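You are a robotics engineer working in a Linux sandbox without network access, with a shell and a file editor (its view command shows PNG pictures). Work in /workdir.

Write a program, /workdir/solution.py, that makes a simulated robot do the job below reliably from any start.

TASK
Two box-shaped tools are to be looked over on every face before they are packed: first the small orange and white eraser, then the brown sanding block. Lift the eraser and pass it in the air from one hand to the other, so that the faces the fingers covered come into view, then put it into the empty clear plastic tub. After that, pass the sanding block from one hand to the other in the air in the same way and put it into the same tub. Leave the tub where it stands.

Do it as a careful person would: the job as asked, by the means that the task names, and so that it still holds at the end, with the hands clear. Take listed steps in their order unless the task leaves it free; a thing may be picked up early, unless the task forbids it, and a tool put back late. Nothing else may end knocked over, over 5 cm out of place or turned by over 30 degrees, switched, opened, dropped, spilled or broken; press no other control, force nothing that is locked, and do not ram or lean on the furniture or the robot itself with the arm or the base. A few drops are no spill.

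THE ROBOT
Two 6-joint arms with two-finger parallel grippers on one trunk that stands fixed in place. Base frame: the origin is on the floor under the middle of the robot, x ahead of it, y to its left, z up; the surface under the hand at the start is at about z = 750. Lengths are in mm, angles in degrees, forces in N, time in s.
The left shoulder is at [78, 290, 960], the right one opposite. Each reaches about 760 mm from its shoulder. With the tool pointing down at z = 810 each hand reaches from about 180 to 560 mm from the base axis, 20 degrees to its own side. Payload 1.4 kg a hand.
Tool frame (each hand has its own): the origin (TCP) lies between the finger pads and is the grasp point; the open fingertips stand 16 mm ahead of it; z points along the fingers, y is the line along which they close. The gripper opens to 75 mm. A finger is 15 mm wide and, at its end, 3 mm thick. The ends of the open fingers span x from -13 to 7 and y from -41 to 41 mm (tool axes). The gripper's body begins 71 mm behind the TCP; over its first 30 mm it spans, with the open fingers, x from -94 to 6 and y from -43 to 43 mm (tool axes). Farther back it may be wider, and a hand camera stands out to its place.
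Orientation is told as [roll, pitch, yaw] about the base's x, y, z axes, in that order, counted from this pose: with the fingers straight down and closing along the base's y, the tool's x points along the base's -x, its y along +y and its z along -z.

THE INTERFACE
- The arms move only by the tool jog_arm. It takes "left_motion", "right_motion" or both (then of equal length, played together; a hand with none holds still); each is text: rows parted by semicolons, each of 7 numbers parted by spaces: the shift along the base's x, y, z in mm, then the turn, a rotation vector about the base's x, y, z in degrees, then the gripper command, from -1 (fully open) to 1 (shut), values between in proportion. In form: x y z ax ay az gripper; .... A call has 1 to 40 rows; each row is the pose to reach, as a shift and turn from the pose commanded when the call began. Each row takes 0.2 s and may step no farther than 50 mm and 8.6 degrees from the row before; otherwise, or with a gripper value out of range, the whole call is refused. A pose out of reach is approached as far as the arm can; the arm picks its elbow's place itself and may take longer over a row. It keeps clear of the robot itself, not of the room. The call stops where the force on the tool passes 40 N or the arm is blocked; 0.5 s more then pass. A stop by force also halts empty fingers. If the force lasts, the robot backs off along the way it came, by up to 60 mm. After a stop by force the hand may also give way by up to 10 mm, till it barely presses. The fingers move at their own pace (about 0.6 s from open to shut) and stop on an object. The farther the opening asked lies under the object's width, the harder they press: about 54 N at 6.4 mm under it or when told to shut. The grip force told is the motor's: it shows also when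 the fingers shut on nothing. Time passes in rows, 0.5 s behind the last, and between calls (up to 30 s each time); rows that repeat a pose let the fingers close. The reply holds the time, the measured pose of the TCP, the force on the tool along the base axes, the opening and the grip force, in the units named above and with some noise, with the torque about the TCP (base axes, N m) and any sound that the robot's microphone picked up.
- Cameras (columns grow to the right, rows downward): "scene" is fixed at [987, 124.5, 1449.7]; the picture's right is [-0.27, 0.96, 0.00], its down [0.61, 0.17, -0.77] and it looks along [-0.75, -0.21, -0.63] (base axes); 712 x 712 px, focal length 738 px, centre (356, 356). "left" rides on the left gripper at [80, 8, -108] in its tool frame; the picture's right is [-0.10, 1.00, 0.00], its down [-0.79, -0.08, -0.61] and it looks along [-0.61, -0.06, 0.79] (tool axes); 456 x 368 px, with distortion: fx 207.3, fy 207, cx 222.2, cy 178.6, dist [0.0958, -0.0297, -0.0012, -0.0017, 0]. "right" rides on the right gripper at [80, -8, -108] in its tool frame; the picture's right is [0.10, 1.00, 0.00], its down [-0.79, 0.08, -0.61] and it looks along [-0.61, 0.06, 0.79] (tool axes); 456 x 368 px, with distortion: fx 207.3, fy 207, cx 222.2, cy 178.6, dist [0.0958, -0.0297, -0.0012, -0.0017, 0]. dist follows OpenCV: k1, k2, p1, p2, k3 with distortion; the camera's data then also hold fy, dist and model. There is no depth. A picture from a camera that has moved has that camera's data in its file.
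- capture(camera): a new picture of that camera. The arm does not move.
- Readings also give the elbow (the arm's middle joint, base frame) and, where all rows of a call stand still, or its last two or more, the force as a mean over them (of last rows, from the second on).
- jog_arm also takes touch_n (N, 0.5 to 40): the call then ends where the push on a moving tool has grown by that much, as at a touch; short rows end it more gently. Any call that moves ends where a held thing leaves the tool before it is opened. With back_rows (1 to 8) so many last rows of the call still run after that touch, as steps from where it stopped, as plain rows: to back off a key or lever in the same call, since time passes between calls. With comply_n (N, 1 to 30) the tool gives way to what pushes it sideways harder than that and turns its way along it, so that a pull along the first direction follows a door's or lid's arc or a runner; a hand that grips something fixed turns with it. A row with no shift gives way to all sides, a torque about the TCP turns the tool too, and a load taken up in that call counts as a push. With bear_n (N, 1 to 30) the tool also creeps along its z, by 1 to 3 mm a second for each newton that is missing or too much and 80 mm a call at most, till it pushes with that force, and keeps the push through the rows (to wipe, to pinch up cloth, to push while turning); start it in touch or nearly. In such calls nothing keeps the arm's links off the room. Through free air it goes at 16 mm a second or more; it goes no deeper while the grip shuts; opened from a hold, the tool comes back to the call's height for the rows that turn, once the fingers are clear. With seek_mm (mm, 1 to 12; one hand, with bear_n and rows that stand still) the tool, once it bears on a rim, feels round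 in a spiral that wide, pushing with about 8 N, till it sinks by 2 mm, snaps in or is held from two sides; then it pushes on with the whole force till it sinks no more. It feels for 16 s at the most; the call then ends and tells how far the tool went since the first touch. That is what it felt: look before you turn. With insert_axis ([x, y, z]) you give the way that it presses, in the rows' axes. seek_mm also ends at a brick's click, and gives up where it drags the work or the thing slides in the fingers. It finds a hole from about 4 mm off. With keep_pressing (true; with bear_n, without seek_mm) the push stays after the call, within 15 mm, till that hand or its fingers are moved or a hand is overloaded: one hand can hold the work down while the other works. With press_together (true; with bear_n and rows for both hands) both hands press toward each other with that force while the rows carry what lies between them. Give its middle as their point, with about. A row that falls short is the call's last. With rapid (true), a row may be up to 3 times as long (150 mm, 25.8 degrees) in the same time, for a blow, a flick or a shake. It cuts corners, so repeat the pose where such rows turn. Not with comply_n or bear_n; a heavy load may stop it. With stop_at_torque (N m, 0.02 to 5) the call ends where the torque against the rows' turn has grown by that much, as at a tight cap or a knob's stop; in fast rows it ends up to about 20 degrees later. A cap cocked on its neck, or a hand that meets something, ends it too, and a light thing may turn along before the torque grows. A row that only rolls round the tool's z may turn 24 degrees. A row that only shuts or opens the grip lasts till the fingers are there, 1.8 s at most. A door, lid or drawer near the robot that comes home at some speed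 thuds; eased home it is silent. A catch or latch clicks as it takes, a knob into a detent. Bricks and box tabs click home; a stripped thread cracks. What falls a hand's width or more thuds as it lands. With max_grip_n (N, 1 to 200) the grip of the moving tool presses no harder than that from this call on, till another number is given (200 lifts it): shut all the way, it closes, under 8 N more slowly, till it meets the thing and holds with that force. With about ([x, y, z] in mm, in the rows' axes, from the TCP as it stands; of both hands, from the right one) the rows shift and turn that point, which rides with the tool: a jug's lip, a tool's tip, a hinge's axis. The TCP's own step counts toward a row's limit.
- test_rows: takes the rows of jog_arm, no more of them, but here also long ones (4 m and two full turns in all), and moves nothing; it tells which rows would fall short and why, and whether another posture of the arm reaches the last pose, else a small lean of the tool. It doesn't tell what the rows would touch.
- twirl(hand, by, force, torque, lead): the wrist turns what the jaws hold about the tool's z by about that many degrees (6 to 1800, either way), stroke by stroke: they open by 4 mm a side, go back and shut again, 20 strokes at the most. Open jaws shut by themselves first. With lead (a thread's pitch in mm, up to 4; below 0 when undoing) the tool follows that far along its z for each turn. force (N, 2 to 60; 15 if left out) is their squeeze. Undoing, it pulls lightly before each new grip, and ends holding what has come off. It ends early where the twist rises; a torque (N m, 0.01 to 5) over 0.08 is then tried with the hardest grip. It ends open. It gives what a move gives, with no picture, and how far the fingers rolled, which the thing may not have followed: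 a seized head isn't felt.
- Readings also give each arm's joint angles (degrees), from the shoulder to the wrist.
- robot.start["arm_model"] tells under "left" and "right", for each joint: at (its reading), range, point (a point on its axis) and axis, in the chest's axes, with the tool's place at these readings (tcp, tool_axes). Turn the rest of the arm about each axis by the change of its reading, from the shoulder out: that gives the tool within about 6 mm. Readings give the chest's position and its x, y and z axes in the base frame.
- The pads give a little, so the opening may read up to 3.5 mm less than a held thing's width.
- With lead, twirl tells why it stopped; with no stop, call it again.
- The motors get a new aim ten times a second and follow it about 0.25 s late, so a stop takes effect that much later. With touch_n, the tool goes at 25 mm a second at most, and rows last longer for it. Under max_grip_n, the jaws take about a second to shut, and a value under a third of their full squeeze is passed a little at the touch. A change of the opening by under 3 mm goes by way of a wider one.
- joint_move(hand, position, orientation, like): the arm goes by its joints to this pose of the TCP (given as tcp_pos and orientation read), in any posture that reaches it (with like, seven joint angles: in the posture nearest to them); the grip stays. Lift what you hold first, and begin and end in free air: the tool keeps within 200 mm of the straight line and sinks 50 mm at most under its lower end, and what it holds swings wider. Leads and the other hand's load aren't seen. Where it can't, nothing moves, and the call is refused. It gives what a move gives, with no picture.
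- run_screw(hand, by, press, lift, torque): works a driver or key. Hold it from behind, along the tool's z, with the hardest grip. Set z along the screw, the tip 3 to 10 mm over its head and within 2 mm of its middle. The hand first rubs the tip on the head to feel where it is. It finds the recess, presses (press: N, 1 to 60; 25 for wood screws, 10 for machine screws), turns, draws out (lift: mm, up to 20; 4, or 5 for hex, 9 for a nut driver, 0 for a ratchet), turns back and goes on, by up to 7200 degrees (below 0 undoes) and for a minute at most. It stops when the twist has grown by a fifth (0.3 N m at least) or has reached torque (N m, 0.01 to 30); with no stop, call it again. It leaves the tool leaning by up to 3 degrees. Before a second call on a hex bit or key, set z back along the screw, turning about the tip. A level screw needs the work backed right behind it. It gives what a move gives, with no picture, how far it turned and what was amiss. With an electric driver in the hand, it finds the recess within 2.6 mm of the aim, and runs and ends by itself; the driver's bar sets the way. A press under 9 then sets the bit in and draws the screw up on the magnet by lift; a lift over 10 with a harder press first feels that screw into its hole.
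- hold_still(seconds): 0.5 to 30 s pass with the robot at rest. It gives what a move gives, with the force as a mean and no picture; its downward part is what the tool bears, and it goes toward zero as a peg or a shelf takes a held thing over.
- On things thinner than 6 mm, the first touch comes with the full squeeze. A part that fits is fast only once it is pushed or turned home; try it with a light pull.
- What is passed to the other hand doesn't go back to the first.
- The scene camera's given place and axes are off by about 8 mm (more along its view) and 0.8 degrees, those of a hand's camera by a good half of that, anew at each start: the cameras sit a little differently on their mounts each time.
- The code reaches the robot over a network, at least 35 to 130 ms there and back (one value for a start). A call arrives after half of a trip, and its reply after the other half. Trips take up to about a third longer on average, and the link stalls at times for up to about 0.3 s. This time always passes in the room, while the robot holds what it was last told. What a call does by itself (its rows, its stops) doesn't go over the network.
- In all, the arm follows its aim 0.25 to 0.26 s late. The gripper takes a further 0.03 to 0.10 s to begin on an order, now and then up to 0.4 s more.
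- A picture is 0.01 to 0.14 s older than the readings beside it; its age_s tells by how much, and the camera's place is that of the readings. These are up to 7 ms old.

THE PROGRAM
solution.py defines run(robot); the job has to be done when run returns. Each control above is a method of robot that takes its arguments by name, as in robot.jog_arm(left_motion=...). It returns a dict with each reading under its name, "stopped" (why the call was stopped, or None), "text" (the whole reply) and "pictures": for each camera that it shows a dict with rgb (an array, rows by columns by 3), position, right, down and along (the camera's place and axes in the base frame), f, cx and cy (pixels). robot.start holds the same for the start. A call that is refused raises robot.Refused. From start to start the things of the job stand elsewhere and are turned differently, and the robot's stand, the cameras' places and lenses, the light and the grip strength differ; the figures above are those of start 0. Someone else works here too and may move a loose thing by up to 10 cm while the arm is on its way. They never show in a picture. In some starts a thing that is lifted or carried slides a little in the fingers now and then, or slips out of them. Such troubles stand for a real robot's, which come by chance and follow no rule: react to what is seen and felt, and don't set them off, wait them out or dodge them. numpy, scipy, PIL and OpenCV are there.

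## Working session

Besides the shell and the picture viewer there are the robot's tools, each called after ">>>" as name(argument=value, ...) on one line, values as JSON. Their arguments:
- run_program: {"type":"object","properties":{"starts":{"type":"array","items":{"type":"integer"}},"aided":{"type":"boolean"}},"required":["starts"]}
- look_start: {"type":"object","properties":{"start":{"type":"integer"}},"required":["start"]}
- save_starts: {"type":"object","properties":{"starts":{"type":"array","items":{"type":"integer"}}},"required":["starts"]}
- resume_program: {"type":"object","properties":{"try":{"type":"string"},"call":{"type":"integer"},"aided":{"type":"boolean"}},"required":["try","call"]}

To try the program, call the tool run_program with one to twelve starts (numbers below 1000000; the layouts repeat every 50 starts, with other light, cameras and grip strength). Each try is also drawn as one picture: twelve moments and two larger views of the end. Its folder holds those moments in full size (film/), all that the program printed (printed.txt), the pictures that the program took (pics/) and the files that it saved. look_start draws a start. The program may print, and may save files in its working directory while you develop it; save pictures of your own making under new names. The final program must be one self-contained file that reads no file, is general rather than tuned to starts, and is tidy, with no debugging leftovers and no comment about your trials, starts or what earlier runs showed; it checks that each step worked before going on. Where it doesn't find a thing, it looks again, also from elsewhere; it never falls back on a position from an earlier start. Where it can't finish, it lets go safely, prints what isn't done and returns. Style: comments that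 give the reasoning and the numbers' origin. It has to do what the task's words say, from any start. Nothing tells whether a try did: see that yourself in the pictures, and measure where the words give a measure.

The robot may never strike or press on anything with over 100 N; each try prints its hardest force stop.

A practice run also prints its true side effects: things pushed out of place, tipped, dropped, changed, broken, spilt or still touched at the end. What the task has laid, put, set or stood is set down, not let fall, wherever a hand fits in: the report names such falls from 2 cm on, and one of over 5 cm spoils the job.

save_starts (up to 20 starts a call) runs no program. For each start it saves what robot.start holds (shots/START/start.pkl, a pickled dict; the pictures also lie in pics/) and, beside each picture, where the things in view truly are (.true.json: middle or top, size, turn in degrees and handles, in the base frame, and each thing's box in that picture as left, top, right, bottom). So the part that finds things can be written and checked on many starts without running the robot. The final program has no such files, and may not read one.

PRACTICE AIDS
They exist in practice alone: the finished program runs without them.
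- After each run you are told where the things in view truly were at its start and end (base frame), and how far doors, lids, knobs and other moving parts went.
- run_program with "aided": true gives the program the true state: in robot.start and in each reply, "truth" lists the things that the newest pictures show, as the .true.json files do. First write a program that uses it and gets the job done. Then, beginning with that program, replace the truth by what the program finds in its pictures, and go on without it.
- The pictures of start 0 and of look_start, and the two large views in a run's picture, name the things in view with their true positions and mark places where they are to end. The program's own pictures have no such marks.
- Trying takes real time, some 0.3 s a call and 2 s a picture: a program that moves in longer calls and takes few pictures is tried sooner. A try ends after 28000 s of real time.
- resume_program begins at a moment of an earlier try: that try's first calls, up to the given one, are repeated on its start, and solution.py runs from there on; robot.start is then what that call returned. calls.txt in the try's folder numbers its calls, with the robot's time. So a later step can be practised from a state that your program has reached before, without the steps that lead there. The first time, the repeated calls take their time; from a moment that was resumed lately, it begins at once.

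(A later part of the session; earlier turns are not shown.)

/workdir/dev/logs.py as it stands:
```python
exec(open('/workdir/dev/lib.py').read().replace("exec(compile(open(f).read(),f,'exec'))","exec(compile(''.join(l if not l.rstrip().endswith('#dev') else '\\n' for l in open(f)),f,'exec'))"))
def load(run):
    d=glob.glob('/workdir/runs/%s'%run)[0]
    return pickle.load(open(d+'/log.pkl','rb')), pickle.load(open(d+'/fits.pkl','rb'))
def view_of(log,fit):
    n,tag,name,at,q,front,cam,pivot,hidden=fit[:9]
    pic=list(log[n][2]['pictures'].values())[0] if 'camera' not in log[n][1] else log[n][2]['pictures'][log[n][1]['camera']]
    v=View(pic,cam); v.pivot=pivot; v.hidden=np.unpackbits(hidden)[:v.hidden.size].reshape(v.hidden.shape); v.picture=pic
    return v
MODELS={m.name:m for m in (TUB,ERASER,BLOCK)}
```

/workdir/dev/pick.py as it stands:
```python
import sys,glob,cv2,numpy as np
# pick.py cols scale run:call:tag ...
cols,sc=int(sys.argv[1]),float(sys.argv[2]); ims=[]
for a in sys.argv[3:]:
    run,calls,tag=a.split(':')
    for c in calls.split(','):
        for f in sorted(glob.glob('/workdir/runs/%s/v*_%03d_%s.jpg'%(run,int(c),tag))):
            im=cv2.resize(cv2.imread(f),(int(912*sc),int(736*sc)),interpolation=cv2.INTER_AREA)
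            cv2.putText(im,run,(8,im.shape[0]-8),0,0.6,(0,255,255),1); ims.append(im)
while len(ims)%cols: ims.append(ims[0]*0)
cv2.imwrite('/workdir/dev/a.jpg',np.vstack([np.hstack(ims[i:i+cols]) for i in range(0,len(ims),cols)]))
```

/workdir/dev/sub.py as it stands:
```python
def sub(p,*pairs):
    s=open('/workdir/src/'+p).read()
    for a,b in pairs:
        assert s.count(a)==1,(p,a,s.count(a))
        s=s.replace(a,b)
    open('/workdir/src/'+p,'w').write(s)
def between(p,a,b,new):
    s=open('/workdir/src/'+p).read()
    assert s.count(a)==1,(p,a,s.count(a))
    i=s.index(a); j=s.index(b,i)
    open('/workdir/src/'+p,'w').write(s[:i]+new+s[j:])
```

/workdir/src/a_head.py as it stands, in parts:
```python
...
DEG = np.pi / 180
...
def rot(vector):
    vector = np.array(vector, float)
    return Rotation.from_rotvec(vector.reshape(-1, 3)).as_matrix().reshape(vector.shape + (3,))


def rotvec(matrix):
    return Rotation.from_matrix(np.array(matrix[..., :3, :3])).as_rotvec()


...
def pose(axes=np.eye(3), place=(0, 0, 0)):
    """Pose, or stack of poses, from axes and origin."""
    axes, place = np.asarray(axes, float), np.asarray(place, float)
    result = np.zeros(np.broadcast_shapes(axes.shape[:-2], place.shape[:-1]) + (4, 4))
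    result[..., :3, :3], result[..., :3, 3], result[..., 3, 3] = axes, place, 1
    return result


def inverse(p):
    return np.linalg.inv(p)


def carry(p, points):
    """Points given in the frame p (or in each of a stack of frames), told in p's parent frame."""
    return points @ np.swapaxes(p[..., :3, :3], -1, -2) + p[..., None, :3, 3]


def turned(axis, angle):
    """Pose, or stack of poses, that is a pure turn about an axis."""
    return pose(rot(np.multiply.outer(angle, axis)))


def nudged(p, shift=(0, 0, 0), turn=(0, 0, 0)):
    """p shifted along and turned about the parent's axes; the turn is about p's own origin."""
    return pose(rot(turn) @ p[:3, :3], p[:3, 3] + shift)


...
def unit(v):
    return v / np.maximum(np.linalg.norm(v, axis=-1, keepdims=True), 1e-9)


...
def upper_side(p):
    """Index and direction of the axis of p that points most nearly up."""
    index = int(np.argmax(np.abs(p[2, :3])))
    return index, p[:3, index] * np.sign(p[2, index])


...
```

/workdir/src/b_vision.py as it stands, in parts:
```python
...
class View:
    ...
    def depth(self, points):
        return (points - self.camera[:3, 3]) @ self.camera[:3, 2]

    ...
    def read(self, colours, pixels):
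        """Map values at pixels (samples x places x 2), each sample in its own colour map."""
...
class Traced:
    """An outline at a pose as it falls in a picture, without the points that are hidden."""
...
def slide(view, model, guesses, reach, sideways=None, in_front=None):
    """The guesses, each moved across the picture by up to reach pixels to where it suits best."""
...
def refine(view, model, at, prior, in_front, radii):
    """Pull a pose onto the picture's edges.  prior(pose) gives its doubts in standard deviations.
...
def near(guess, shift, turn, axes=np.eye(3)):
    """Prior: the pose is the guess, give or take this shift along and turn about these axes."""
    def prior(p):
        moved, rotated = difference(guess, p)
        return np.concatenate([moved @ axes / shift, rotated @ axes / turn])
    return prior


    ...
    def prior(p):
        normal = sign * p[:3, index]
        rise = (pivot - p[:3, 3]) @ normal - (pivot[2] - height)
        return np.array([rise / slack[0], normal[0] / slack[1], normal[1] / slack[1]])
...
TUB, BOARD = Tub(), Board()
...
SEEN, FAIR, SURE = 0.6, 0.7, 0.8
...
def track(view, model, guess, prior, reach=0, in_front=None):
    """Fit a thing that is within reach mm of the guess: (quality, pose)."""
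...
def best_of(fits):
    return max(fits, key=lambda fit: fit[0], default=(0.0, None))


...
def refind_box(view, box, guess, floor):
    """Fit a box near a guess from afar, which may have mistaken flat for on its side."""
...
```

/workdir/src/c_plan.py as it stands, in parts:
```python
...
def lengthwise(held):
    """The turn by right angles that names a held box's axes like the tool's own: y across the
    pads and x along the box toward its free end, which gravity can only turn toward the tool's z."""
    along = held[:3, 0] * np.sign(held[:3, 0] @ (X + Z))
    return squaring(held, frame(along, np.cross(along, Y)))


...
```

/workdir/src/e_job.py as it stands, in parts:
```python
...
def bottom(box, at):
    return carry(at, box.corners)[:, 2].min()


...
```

View /workdir/dev/a.jpg

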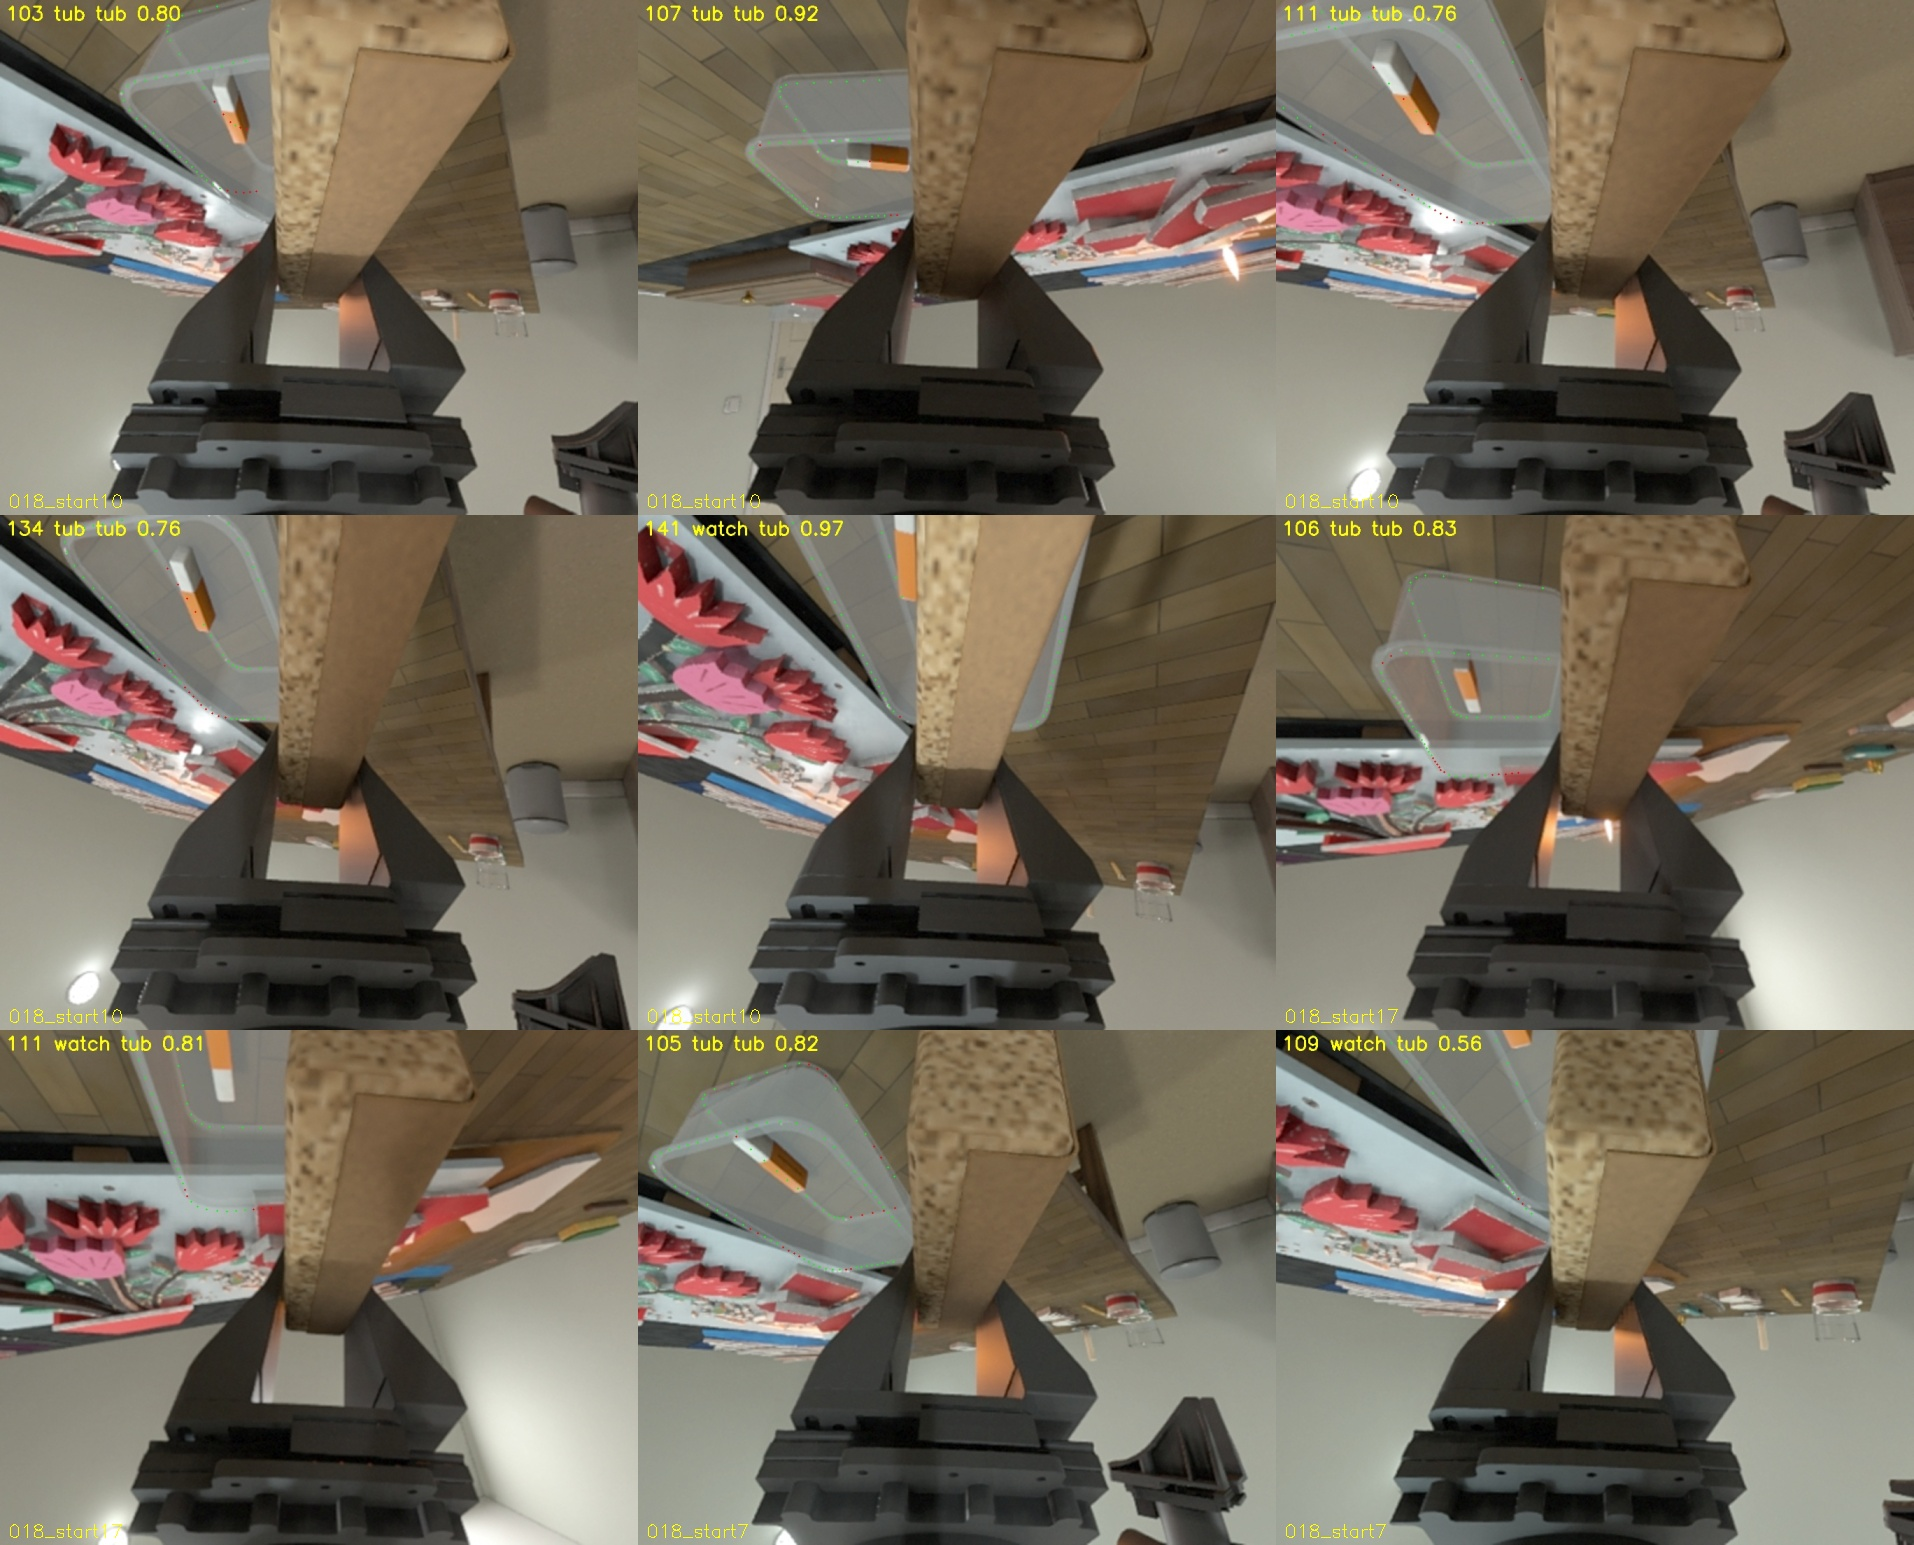

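```bash
cd /workdir/dev; cat > t_bias.py <<'EOF'
exec(open('/workdir/dev/logs.py').read())
np.set_printoptions(precision=0,suppress=True,linewidth=200)
for run in sorted(sum((glob.glob('/workdir/runs/'+a) for a in sys.argv[1:]),[])):
    try: log,fits=load(run.split('/')[-1])
    except Exception: continue
    last=None; prev=None
    for f in fits:
        if f[1] in('load','same'): last=f
        if f[1]=='watch' and f[2]=='tub' and last and last[0]==f[0]: prev=(f,last)
        if f[1]=='after' and prev:
            w,l=prev; prev=None
            T={t['name']:t for t in log[w[0]][2].get('truth',[])}
            if 'scrap tub' not in T or l[2] not in T or len(l)<10 or l[9] is None: continue
            tub=pose(rot(T['scrap tub']['yaw']*DEG*Z),np.array(T['scrap tub']['centre'])-(0,0,35))
            tub=tub if tub[:3,0]@w[3][:3,0]>0 else tub@turned(Z,np.pi)
            true=carry(inverse(tub),np.array([T[l[2]]['centre']]))[0]; est=(inverse(w[3])@l[3])
            tool=inverse(w[3])@l[9][0]; sx=np.sign(tool[0,0])
            e=est[:3,3]-true
            up=upper_side(est)[1]; tilt_est=np.degrees(np.arccos(up[2]))
            held=inverse(l[9][0])@l[3]
            print(run[-11:],l[2][:6],log[w[0]][1]['camera'][0],'q %.2f shown %.2f'%(w[4],Traced(view_of(log,w),TUB,w[3]).share_shown),'err(toward free end, side, up)',e*(sx,sx,1),'true',true*(sx,sx,1),'tilt est %.0f true %s'%(tilt_est,T[l[2]].get('tilt')),'held',held[:3,3],'pitch %.0f'%(rotvec(held@lengthwise(held))[1]/DEG))
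EOF
python3 t_bias.py '01[4-8]*' | sort -k2,2 -s
```

```text
014_start23 eraser l q 0.90 shown 0.67 err(toward free end, side, up) [-5.  3. -9.] true [38. 14. 47.] tilt est 17 true 74 held [19.  0. 15.] pitch 20
014_start25 eraser l q 0.81 shown 0.71 err(toward free end, side, up) [-6.  1. -5.] true [ 50. -21.  49.] tilt est 17 true 84 held [15. -0.  9.] pitch 14
014_start28 eraser l q 0.98 shown 0.65 err(toward free end, side, up) [-2.  0. -1.] true [ 45. -25.  43.] tilt est 9 true 82 held [21.  0.  8.] pitch 14
014_start37 eraser l q 0.98 shown 0.45 err(toward free end, side, up) [ 1. -1. -0.] true [ -8. -20.  39.] tilt est 16 true 75 held [13.  0.  7.] pitch 5
/014_start4 eraser l q 0.82 shown 0.67 err(toward free end, side, up) [-3.  0. -2.] true [46. 23. 47.] tilt est 16 true 102 held [19.  0.  6.] pitch 16
/014_start6 eraser l q 1.00 shown 0.49 err(toward free end, side, up) [ 3. -1. -0.] true [-14. -26.  44.] tilt est 13 true 78 held [16.  0. 12.] pitch 17
016_start23 eraser l q 0.85 shown 0.61 err(toward free end, side, up) [-2.  1. -2.] true [44. 15. 45.] tilt est 19 true 108 held [14.  0.  9.] pitch 3
016_start25 eraser l q 0.85 shown 0.73 err(toward free end, side, up) [-1.  1. -2.] true [45. 16. 32.] tilt est 0 true 178 held [26.  0.  2.] pitch 26
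016_start28 eraser l q 0.95 shown 0.50 err(toward free end, side, up) [ 1.  0. -1.] true [18. 23. 40.] tilt est 11 true 100 held [17.  0.  8.] pitch 11
/016_start3 eraser l q 0.95 shown 0.60 err(toward free end, side, up) [-3.  1. -4.] true [42. 22. 49.] tilt est 15 true 103 held [12.  0. 12.] pitch 1
016_start37 eraser l q 0.98 shown 0.47 err(toward free end, side, up) [-1. -1. -2.] true [ -6. -20.  45.] tilt est 16 true 75 held [13.  0.  9.] pitch 5
017_start10 eraser l q 1.00 shown 0.48 err(toward free end, side, up) [-1. -1. -2.] true [-12. -17.  47.] tilt est 27 true 65 held [12.  0. 14.] pitch 0
017_start25 eraser l q 0.86 shown 0.68 err(toward free end, side, up) [-2.  0. -3.] true [48. 19. 50.] tilt est 14 true 91 held [23.  0.  3.] pitch 16
017_start37 eraser l q 1.00 shown 0.46 err(toward free end, side, up) [ 0. -0. -1.] true [ -3. -23.  45.] tilt est 16 true 75 held [17.  0.  7.] pitch 7
/017_start6 eraser l q 0.84 shown 0.64 err(toward free end, side, up) [-1. -1. -6.] true [ 44. -27.  46.] tilt est 7 true 84 held [23.  0. 10.] pitch 29
/017_start7 eraser l q 1.00 shown 0.47 err(toward free end, side, up) [ 1.  0. -1.] true [-21. -28.  44.] tilt est 11 true 100 held [21.  0.  7.] pitch 13
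018_start10 eraser l q 0.98 shown 0.46 err(toward free end, side, up) [ 1.  0. -1.] true [-16. -20.  45.] tilt est 25 true 66 held [16.  0.  7.] pitch 11
018_start11 eraser l q 0.89 shown 0.71 err(toward free end, side, up) [-2. -1.  2.] true [31. 20. 43.] tilt est 13 true 101 held [17.  0.  6.] pitch 16
018_start12 eraser l q 0.94 shown 0.64 err(toward free end, side, up) [-6. -0. -2.] true [42. 22. 44.] tilt est 13 true 99 held [13. -0.  7.] pitch 8
018_start17 eraser l q 1.00 shown 0.43 err(toward free end, side, up) [-2.  0. -3.] true [-7. 18. 42.] tilt est 11 true 99 held [10. -0. 13.] pitch 2
018_start20 eraser l q 0.96 shown 0.53 err(toward free end, side, up) [ 1. -2.  3.] true [40. 21. 42.] tilt est 29 true 114 held [10.  0.  9.] pitch -2
018_start30 eraser l q 0.98 shown 0.49 err(toward free end, side, up) [-1. -0.  1.] true [21. 22. 42.] tilt est 11 true 100 held [17. -0. 10.] pitch 0
018_start35 eraser l q 0.95 shown 0.63 err(toward free end, side, up) [-1.  0. -2.] true [32. 21. 45.] tilt est 11 true 99 held [23.  0.  8.] pitch 13
/018_start7 eraser l q 0.92 shown 0.63 err(toward free end, side, up) [ 5. -1.  8.] true [32. 22. 33.] tilt est 11 true 100 held [16. -0.  8.] pitch 4
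014_start23 sandin r q 0.85 shown 0.42 err(toward free end, side, up) [-3.  0. -3.] true [ 13. -17.  61.] tilt est 2 true 89 held [19.  0.  7.] pitch 13
014_start28 sandin r q 0.94 shown 0.49 err(toward free end, side, up) [-1.  1.  1.] true [ 18. -12.  63.] tilt est 8 true 82 held [19.  0.  8.] pitch -2
014_start37 sandin r q 1.00 shown 0.41 err(toward free end, side, up) [-1.  1. -4.] true [11. -8. 63.] tilt est 1 true 89 held [30.  0.  4.] pitch 18
/014_start4 sandin r q 0.91 shown 0.40 err(toward free end, side, up) [-2.  2. -0.] true [14.  1. 67.] tilt est 12 true 99 held [30. -0. -3.] pitch 23
/014_start6 sandin r q 0.96 shown 0.44 err(toward free end, side, up) [1. 0. 1.] true [  6. -17.  59.] tilt est 3 true 87 held [19.  0.  6.] pitch 10
016_start23 sandin r q 0.87 shown 0.42 err(toward free end, side, up) [-2.  0.  1.] true [ 11. -15.  61.] tilt est 2 true 88 held [20. -0.  6.] pitch 13
016_start25 sandin r q 0.94 shown 0.40 err(toward free end, side, up) [-8.  2. -2.] true [19. -7. 77.] tilt est 25 true 69 held [34. -0. -3.] pitch 21
016_start28 sandin r q 0.88 shown 0.44 err(toward free end, side, up) [-1. -1.  1.] true [14.  8. 64.] tilt est 10 true 82 held [19.  0.  5.] pitch 12
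/016_start3 sandin r q 0.94 shown 0.40 err(toward free end, side, up) [-4.  1. -7.] true [ 16. -14.  67.] tilt est 0 true 90 held [21. -0.  5.] pitch 14
016_start37 sandin r q 0.96 shown 0.43 err(toward free end, side, up) [-1.  0. -5.] true [ 13. -10.  66.] tilt est 1 true 88 held [29.  0.  4.] pitch 14
017_start10 sandin r q 0.75 shown 0.42 err(toward free end, side, up) [ -1.   5. -15.] true [ 23. -19.  80.] tilt est 12 true 82 held [31.  0.  3.] pitch 12
017_start25 sandin r q 0.96 shown 0.42 err(toward free end, side, up) [ 8. -1.  8.] true [  7. -17.  64.] tilt est 27 true 61 held [28.  0. 16.] pitch 12
017_start37 sandin r q 0.98 shown 0.41 err(toward free end, side, up) [-2.  1. -4.] true [ 13. -12.  66.] tilt est 1 true 88 held [28.  0.  5.] pitch 14
/017_start6 sandin r q 1.00 shown 0.56 err(toward free end, side, up) [-2.  0. -2.] true [ 3. 11. 63.] tilt est 4 true 92 held [18. -0.  8.] pitch -2
/017_start7 sandin r q 0.71 shown 0.38 err(toward free end, side, up) [-2.  2. -0.] true [ 15. -20.  69.] tilt est 9 true 86 held [32.  0. -6.] pitch 25
018_start10 sandin r q 0.84 shown 0.43 err(toward free end, side, up) [-8.  3.  2.] true [ 24. -19.  70.] tilt est 14 true 81 held [34. -0.  2.] pitch 14
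018_start11 sandin r q 0.81 shown 0.50 err(toward free end, side, up) [-1. -0. -1.] true [ 9.  9. 63.] tilt est 9 true 83 held [20.  0.  8.] pitch 1
018_start12 sandin r q 0.93 shown 0.41 err(toward free end, side, up) [-3. -2. -2.] true [10.  0. 68.] tilt est 11 true 97 held [29.  0. -4.] pitch 26
018_start17 sandin r q 0.86 shown 0.35 err(toward free end, side, up) [-9.  2. -2.] true [30.  1. 90.] tilt est 20 true 103 held [38.  0. -4.] pitch 22
018_start20 sandin r q 0.86 shown 0.52 err(toward free end, side, up) [ 1. -0. -5.] true [ 9. -9. 75.] tilt est 11 true 86 held [28.  0. 16.] pitch 3
018_start30 sandin r q 0.88 shown 0.41 err(toward free end, side, up) [ 0. -1. -3.] true [ 1. -9. 69.] tilt est 5 true 95 held [22.  0.  0.] pitch 26
018_start35 sandin r q 0.98 shown 0.42 err(toward free end, side, up) [-1.  0. -2.] true [  1. -11.  68.] tilt est 6 true 94 held [19.  0. 12.] pitch 3
/018_start7 sandin r q 0.71 shown 0.39 err(toward free end, side, up) [9. 4. 1.] true [ -2. -12.  69.] tilt est 9 true 89 held [32.  0. -5.] pitch 26
```

```bash
cd /workdir/dev; cat > tr.py <<'EOF'
exec(open('/workdir/dev/logs.py').read())
# tr.py run: where each thing truly was whenever that changed while no hand held it
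log,fits=load(sys.argv[1]); last={}
for n,(name,k,r) in enumerate(log):
    for t in r.get('truth',[]):
        if t['name'] in ('eraser','sanding block','scrap tub'):
            c=np.array(t['centre'])
            if (c[2]<790) and (t['name'] not in last or np.linalg.norm(c-last[t['name']])>3):
                print(n,name,t['name'],c,t['yaw'],t.get('tilt')); last[t['name']]=c
EOF
for s in 10 20 11; do python3 tr.py 018_start$s; echo; done; grep -v '    go\|  steer\|travel off' ../runs/018_start11/notes.txt | sed -n '/\[59\]/,/closed/p' | cut -c1-150; python3 pick.py 3 0.7 018_start11:59:survey 018_start11:62,67,72:hover 018_start30:63:watch
```

```text
0 start eraser [ 460. -233.  756.] -178.0 0
0 start scrap tub [547. -27. 785.] -111.0 0
0 start sanding block [523. 321. 765.] -12.0 0
8 jog_arm eraser [ 425. -277.  756.] 174.0 0
57 jog_arm eraser [569. -57. 773.] -119.0 64
58 jog_arm eraser [573. -60. 765.] -120.0 90
59 jog_arm eraser [568. -56. 765.] -125.0 90
148 jog_arm sanding block [531. -36. 785.] -121.0 90

0 start eraser [ 424. -310.  756.] 165.0 0
0 start scrap tub [514. -98. 785.] 36.0 0
0 start sanding block [482. 195. 765.] 29.0 0
61 jog_arm eraser [ 504. -144.  773.] 35.0 116
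62 jog_arm eraser [ 510. -149.  765.] 35.0 90
70 jog_arm sanding block [461. 106. 765.] 27.0 0
133 jog_arm sanding block [503. -88. 785.] -147.0 90

0 start eraser [ 564. -348.  756.] 91.0 0
0 start scrap tub [502. -32. 785.] -54.0 0
0 start sanding block [579. 228. 765.] 52.0 0
54 jog_arm eraser [468. -32. 767.] 124.0 100
144 jog_arm sanding block [520. -31. 788.] -55.0 82
145 jog_arm sanding block [523. -31. 785.] -55.0 90
146 jog_arm sanding block [518. -34. 785.] -51.0 90

[59] board [684.   0. 750.]
[59] survey tub 0.88 (array([498.9, -54.5, 750. ]), 2)
[59] survey sanding block 1.00 (array([577.6, 200.9, 765. ]), 2)
[59] grasps [('left', np.float64(11.5), 20, 43), ('right', np.float64(3505.5), -43, 7)]
[62] hover 0.56 [-5.5 19.2  2.8] [ 5.5 -2.6  2.8]
[62] TROUBLE the sanding block is not where it was seen
[65] board [684.   0. 750.]
[65] survey tub 0.88 (array([498.9, -54.5, 750. ]), 2)
[65] survey sanding block 1.00 (array([577.6, 200.9, 765. ]), 2)
[65] grasps [('left', np.float64(11.6), 21, 44), ('right', np.float64(3508.7), -43, 7)]
[67] hover 0.60 [-4.6 17.6  1.1] [ 4.8 -4.5  1.4]
[67] TROUBLE the sanding block is not where it was seen
[70] board [684.   0. 750.]
[70] survey tub 0.88 (array([498.8, -54.5, 750. ]), 2)
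[70] survey sanding block 0.46 (array([441.1, -81.7, 765. ]), 2)
[72] survey sanding block 0.36 (array([615. , 241.9, 765. ]), 2)
[74] survey sanding block 0.52 (array([601.9, 255.9, 765. ]), 2)
[76] survey sanding block 0.42 (array([539.5, 228.3, 805. ]), 0)
[78] survey sanding block 0.08 (array([630.7, 427.2, 765. ]), 2)
[82] survey sanding block 0.49 (array([710.6, 218. , 765. ]), 2)
[84] survey sanding block 0.54 (array([629. , -82.1, 765. ]), 2)
[86] survey sanding block 0.87 (array([603.7, 269.1, 765. ]), 2)
[86] grasps [('left', np.float64(16.3), 18, 21), ('right', np.float64(4626.1), -52, 7)]
[89] hover 0.94 [-21.7 -43.   -1. ] [0.3 0.4 3.7]
[89] nearboard [ 26.  269.1   0. ]
[89] neartub 0.00 [0. 0. 0.]
[89] grasp left 12.10 19.09 42.62 [-19.9   5.6] [1. 0.]
[93] watch sanding block 0.93 [-0.7  1.8  0.9] [-2.3 -0.  -0.5]
[96] watch sanding block 0.94 [ 0.1 -0.8  1.6] [ 0.  -0.3 -0. ]
[100] watch sanding block 0.80 [ 0.9  3.3 -0.3] [-0.  -0.5  0.3]
[102] watch sanding block 0.81 [0.1 0.8 0. ] [0.2 0.2 0. ]
[103] closed left 62.50 [26.3  0.   0. ]
```

View /workdir/dev/a.jpg

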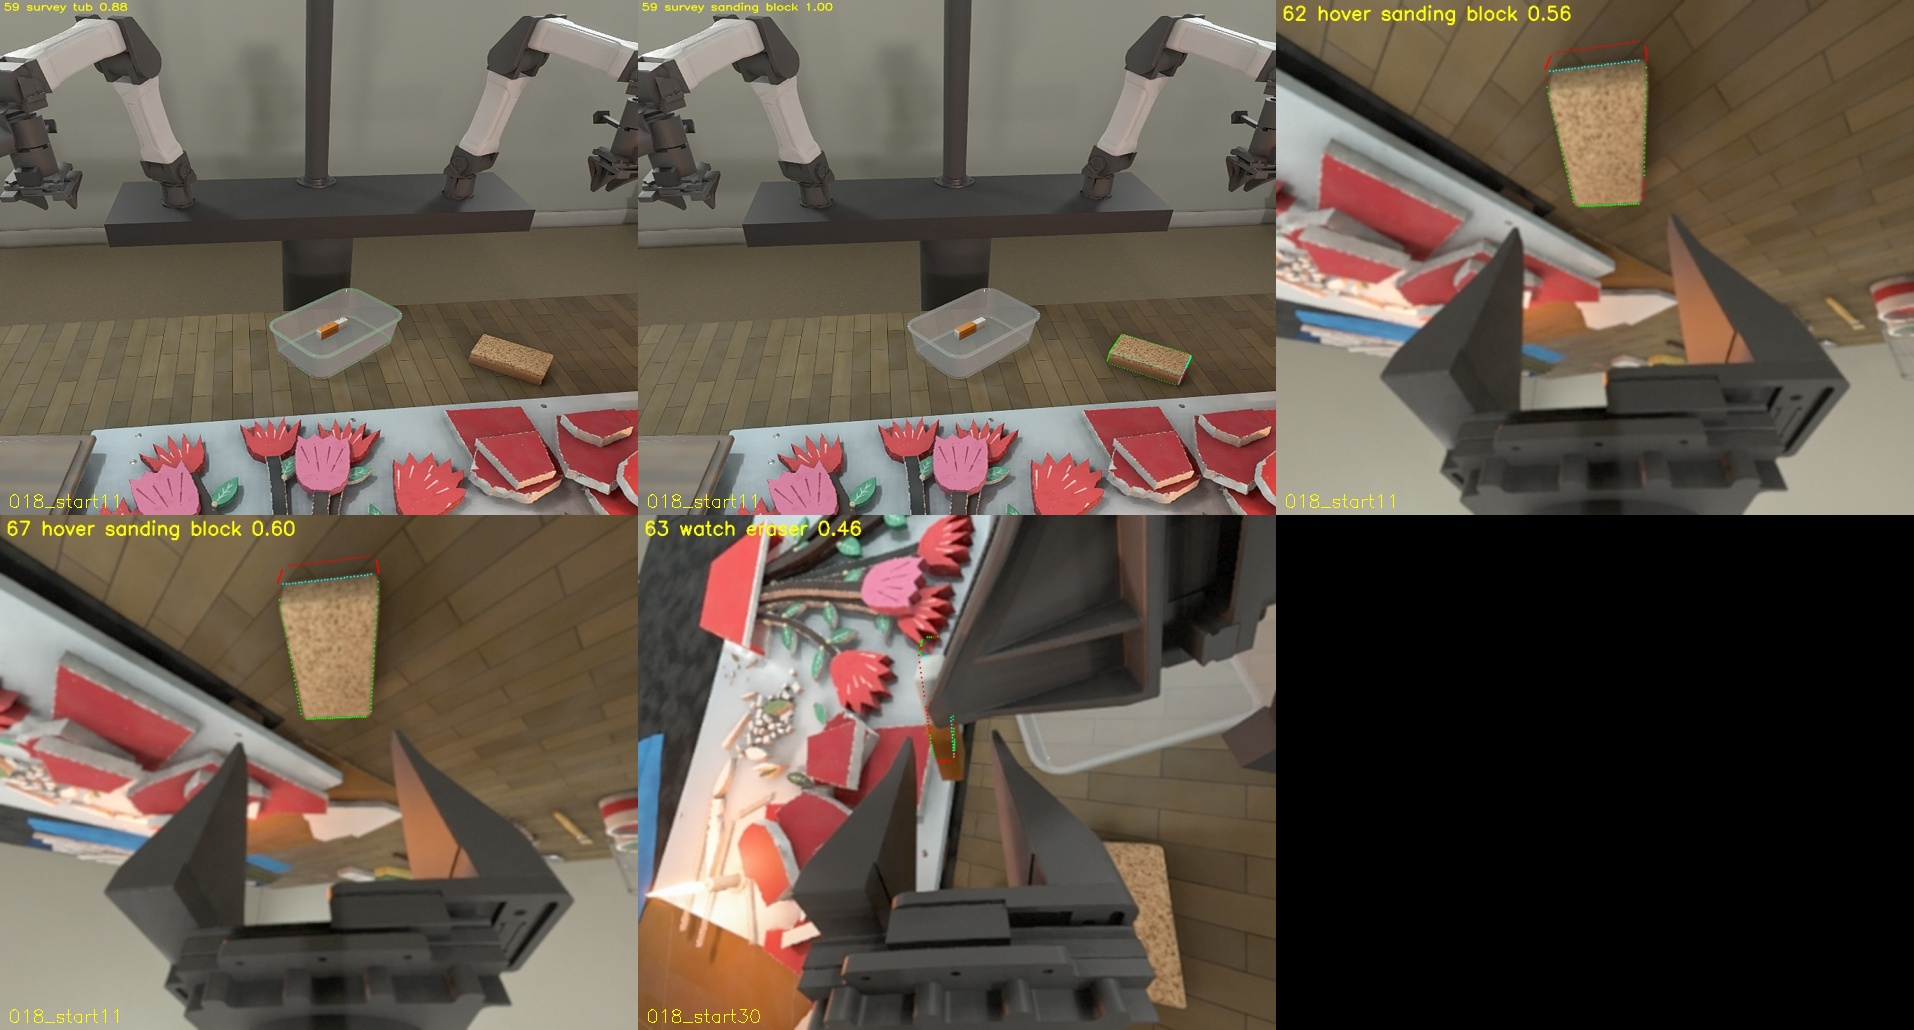

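```bash
cd /workdir/dev; cat > ed.py <<'EOF'
exec(open('/workdir/dev/sub.py').read())
between('b_vision.py','def track(view','def best_of(','''def track(view, model, guess, prior, reach=0, in_front=None):
    """Fit a thing that is within reach mm of the guess: (quality, pose)."""
    def fit_from(start, first_radii):
        at, quality = refine(view, model, start, prior, in_front, first_radii + (4, 3, 2, 2, 1.5))
        # A fit that goes far against what is known is a look-alike.
        return quality - 0.15 * max(0.0, np.abs(prior(at)).max() - 2.5), at

    starts = [guess]
    if reach:
        facing = guess[:3, np.argmax(np.abs(view.camera[:3, 2] @ guess[:3, :3]))]
        pixels = int(np.clip(reach * view.lens[0, 0] / max(view.depth(guess[:3, 3]), 1), 4, 50))
        tries = [nudged(guess, turn=angle * DEG * facing) for angle in (-8, -4, 0, 4, 8)]
        starts += [at for _, at in slide(view, model, tries, pixels, in_front=in_front)[:2]]
    # A wide first search mends a guess that is off in depth; a narrow one is not led astray by clutter.
    quality, best = best_of(fit_from(at, radii) for at in starts for radii in ((6,), (20, 14, 9, 6)))
    if reach and quality < SURE:
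        # An edge may have caught on its neighbour; a jolt along the thing or the line of sight frees it.
        sight = unit(best[:3, 3] - view.camera[:3, 3])
        jolts = [along * best[:3, 0] + depth * sight for along in (-12, -6, 0, 6, 12) for depth in (-12, 0, 12)]
        return best_of([(quality, best)] + [fit_from(nudged(best, jolt), ()) for jolt in jolts])
    return quality, best


''')
EOF
python3 ed.py; cat > t_track.py <<'EOF'
exec(open('/workdir/dev/logs.py').read())
np.set_printoptions(precision=0,suppress=True,linewidth=200)
for run in sorted(sum((glob.glob('/workdir/runs/'+a) for a in sys.argv[1:]),[])):
    try: log,fits=load(run.split('/')[-1])
    except Exception: continue
    for f in fits:
        if f[1] in('hover','watch','after') and f[4]<0.8 and len(f)>9 and f[9] is not None:
            v=view_of(log,f); m=MODELS[f[2]]; t0=time.time()
            if f[1]=='watch':
                if not isinstance(f[9],tuple): continue
                v.aloft=f[5] is not None or m is TUB
                g=f[9][0]; q,at=track(v,m,g,near(pose(f[9][1],g[:3,3]),5,2*DEG),8,f[5])
            else: g=f[9]; q,at=refind_box(v,m,g,bottom(m,g))
            if q>f[4]+.03 or f[4]<.62: print(run[-11:],f[0],f[1],f[2][:6],'pass' if f[5] else '','was %.2f now %.2f'%(f[4],q),'was off',(f[3]-g)[:3,3],'now off',(at-g)[:3,3],'%.1fs'%(time.time()-t0),flush=True)
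EOF
python3 t_track.py '01[6-8]*'
```

```text
016_start25 63 watch eraser  was 0.62 now 0.63 was off [ 3. -0. -7.] now off [  8.   2. -14.] 1.1s
016_start25 70 watch eraser  was 0.06 now 0.21 was off [ 1. -1.  1.] now off [5. 1. 3.] 1.2s
016_start25 154 watch eraser pass was 0.61 now 0.61 was off [-2.  0.  2.] now off [-2.  0.  2.] 1.1s
016_start25 226 after sandin  was 0.62 now 0.62 was off [  8.  -7. -13.] now off [  8.  -7. -13.] 1.4s
016_start28 79 watch eraser pass was 0.77 now 0.83 was off [-0. -2.  3.] now off [-1. -1.  6.] 0.4s
/016_start3 11 watch eraser  was 0.25 now 0.25 was off [0. 0. 5.] now off [4. 7. 2.] 1.1s
017_start10 54 watch tub  was 0.51 now 0.59 was off [-2.  1.  3.] now off [  0. -11.  -4.] 0.6s
017_start25 143 after sandin  was 0.48 now 0.48 was off [ 1. 16. -9.] now off [ 1. 16. -9.] 1.5s
/017_start6 115 watch sandin  was 0.07 now 0.09 was off [2. 7. 1.] now off [-1.  7.  0.] 1.0s
/017_start7 189 watch tub  was 0.61 now 0.61 was off [-3.  1.  1.] now off [-3.  1.  1.] 0.5s
018_start10 10 watch eraser  was 0.24 now 0.30 was off [ 4. 12. 13.] now off [11. 14. 10.] 0.8s
018_start10 115 watch tub  was 0.53 now 0.53 was off [ 6. -7. -1.] now off [ 6. -7. -1.] 0.4s
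018_start11 32 watch eraser pass was 0.36 now 0.48 was off [-0.  3. -4.] now off [ 1. -1. -0.] 0.8s
018_start11 57 after eraser  was 0.64 now 0.70 was off [-3. -0. -2.] now off [  5. -14.  -5.] 1.4s
018_start11 62 hover sandin  was 0.56 now 0.96 was off [-6. 19.  3.] now off [ 1. 27. -0.] 1.3s
018_start11 67 hover sandin  was 0.60 now 0.95 was off [-5. 18.  1.] now off [ 1. 25. -1.] 1.2s
018_start11 119 watch sandin pass was 0.76 now 0.83 was off [-1. -2.  1.] now off [ 0. -1. -2.] 0.8s
018_start11 121 watch sandin pass was 0.53 now 0.65 was off [-1.  5. -4.] now off [ 2.  7. -4.] 1.1s
018_start20 71 watch sandin  was 0.09 now 0.14 was off [ 2.  7. -1.] now off [ 8. 12.  3.] 0.7s
018_start30 63 watch eraser pass was 0.46 now 0.66 was off [ 5.  7. -0.] now off [-1. 18.  5.] 0.9s
018_start30 78 watch eraser pass was 0.78 now 0.85 was off [1. 3. 8.] now off [2. 4. 9.] 0.9s
018_start30 82 watch eraser pass was 0.73 now 0.83 was off [-1.  1.  3.] now off [-2.  1.  6.] 0.8s
018_start30 88 watch eraser pass was 0.67 now 0.76 was off [ 2. -3. -2.] now off [-0. -2.  3.] 0.8s
/018_start7 109 watch tub  was 0.56 now 0.56 was off [ 6. -1. -1.] now off [ 6. -1. -1.] 0.5s
/018_start7 131 watch tub  was 0.71 now 0.79 was off [-3. -2. -1.] now off [-4. -2. -2.] 0.7s
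```

```bash
cd /workdir/dev; grep -v '    go\|  steer\|travel off' ../runs/018_start30/notes.txt | sed -n '/\[26\]/,/closed left/p' | cut -c1-150; cat > crop.py <<'EOF'
import sys,glob,cv2,numpy as np
# crop.py cols run:calls:tag ... : middle part at full (2x) size
cols=int(sys.argv[1]); ims=[]
for a in sys.argv[2:]:
    run,calls,tag=a.split(':')
    for c in calls.split(','):
        for f in sorted(glob.glob('/workdir/runs/%s/v*_%03d_%s.jpg'%(run,int(c),tag))):
            full=cv2.imread(f); im=full[60:500,230:660].copy(); im[:36,:]=full[:36,:430]
            cv2.putText(im,run,(8,im.shape[0]-8),0,0.6,(0,255,255),1); ims.append(im)
while len(ims)%cols: ims.append(ims[0]*0)
cv2.imwrite('/workdir/dev/a.jpg',np.vstack([np.hstack(ims[i:i+cols]) for i in range(0,len(ims),cols)]))
EOF
python3 crop.py 4 018_start30:57,59,72,74:pass 018_start30:78,82,88:watch 018_start11:32,119,121:watch 018_start11:57:after
```

```text
[26] TROUBLE the right hand was stopped: stopped in row 11 (right hand): the held thing left the tool; the commanded pose is now the measured one
[30] board [594.   0. 750.]
[30] survey tub 0.96 (array([436.4,  79.8, 750. ]), 2)
[30] survey sanding block 1.00 (array([429.5, 270. , 765. ]), 2)
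[30] survey eraser 1.00 (array([425.7, -38.8, 756. ]), 2)
[30] grasps [('left', np.float64(4.9), 25, 19), ('right', np.float64(16.1), 13, 21)]
[33] hover 1.00 [-8.9 18.   9.7] [1.7 0.1 4.1]
[33] nearboard [  6.  -38.8  -0. ]
[33] neartub 0.00 [0. 0. 0.]
[33] grasp right 10.68 13.38 29.91 [17.3  0.4] [0.9 0. ]
[37] watch eraser 1.00 [-4.2  1.9 -2.8] [-1.4 -0.3  0.1]
[40] watch eraser 1.00 [0.8 0.5 1.3] [ 0.7 -0.2 -0.4]
[43] watch eraser 0.86 [-1.2 -0.3 -2.1] [-0.6  0.  -0.6]
[47]     STALL [-5.4 -0.9 -9.7]
[48] watch eraser 1.00 [-0.3 -0.1  0.9] [1.1 0.1 1.1]
[49] closed right 21.20 [11.9 -0.  18.9]
[52] passing 18.08 23.24 12.90 [  3.3 -33.7  14.4  -0.1  -0.1   0.3] pitch -6.85 [17.3  0.   6.7]
[57] pass 120.00 0.97 [  5.6  -5.3 -34.3] [-1.8  6.8  0.8]
[59] pass 75.00 0.89 [  6.7 -19.2  -2.4] [ 0.9 -0.3  3.2]
[63] watch eraser 0.46 [ 5.4  6.8 -0. ] [ 2.3 -0.3 -1.5]
[63] TROUBLE the eraser is not where the left hand last saw it
[68] board [594.   0. 750.]
[68] survey tub 0.96 (array([436.4,  79.8, 750. ]), 2)
[68] survey sanding block 1.00 (array([429.5, 270. , 765. ]), 2)
[69] passing 26.72 24.33 12.90 [39.4 21.5 30.9 -0.1 -0.2  0.4] pitch -6.85 [17.3  0.   6.7]
[73] pass 120.00 1.00 [  5.3  -1.1 -33. ] [-2.6  6.5 -1.1]
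[75] pass 75.00 0.85 [ 1.  -3.  -1.5] [-1.7 -4.1 -0.2]
[78] watch eraser 0.78 [1.4 2.9 8.3] [-0.8  4.8 -0.8]
[80] watch eraser 0.79 [ 3.5  2.  -4.6] [-2.1  2.7  2.1]
[82] watch eraser 0.73 [-1.3  0.6  3.4] [ 0.6  0.4 -1.3]
[88] watch eraser 0.67 [ 1.5 -3.1 -1.9] [-0.4  0.9  0.4]
[91] closed left 10.90 [15.8 -0.   6.8]
```

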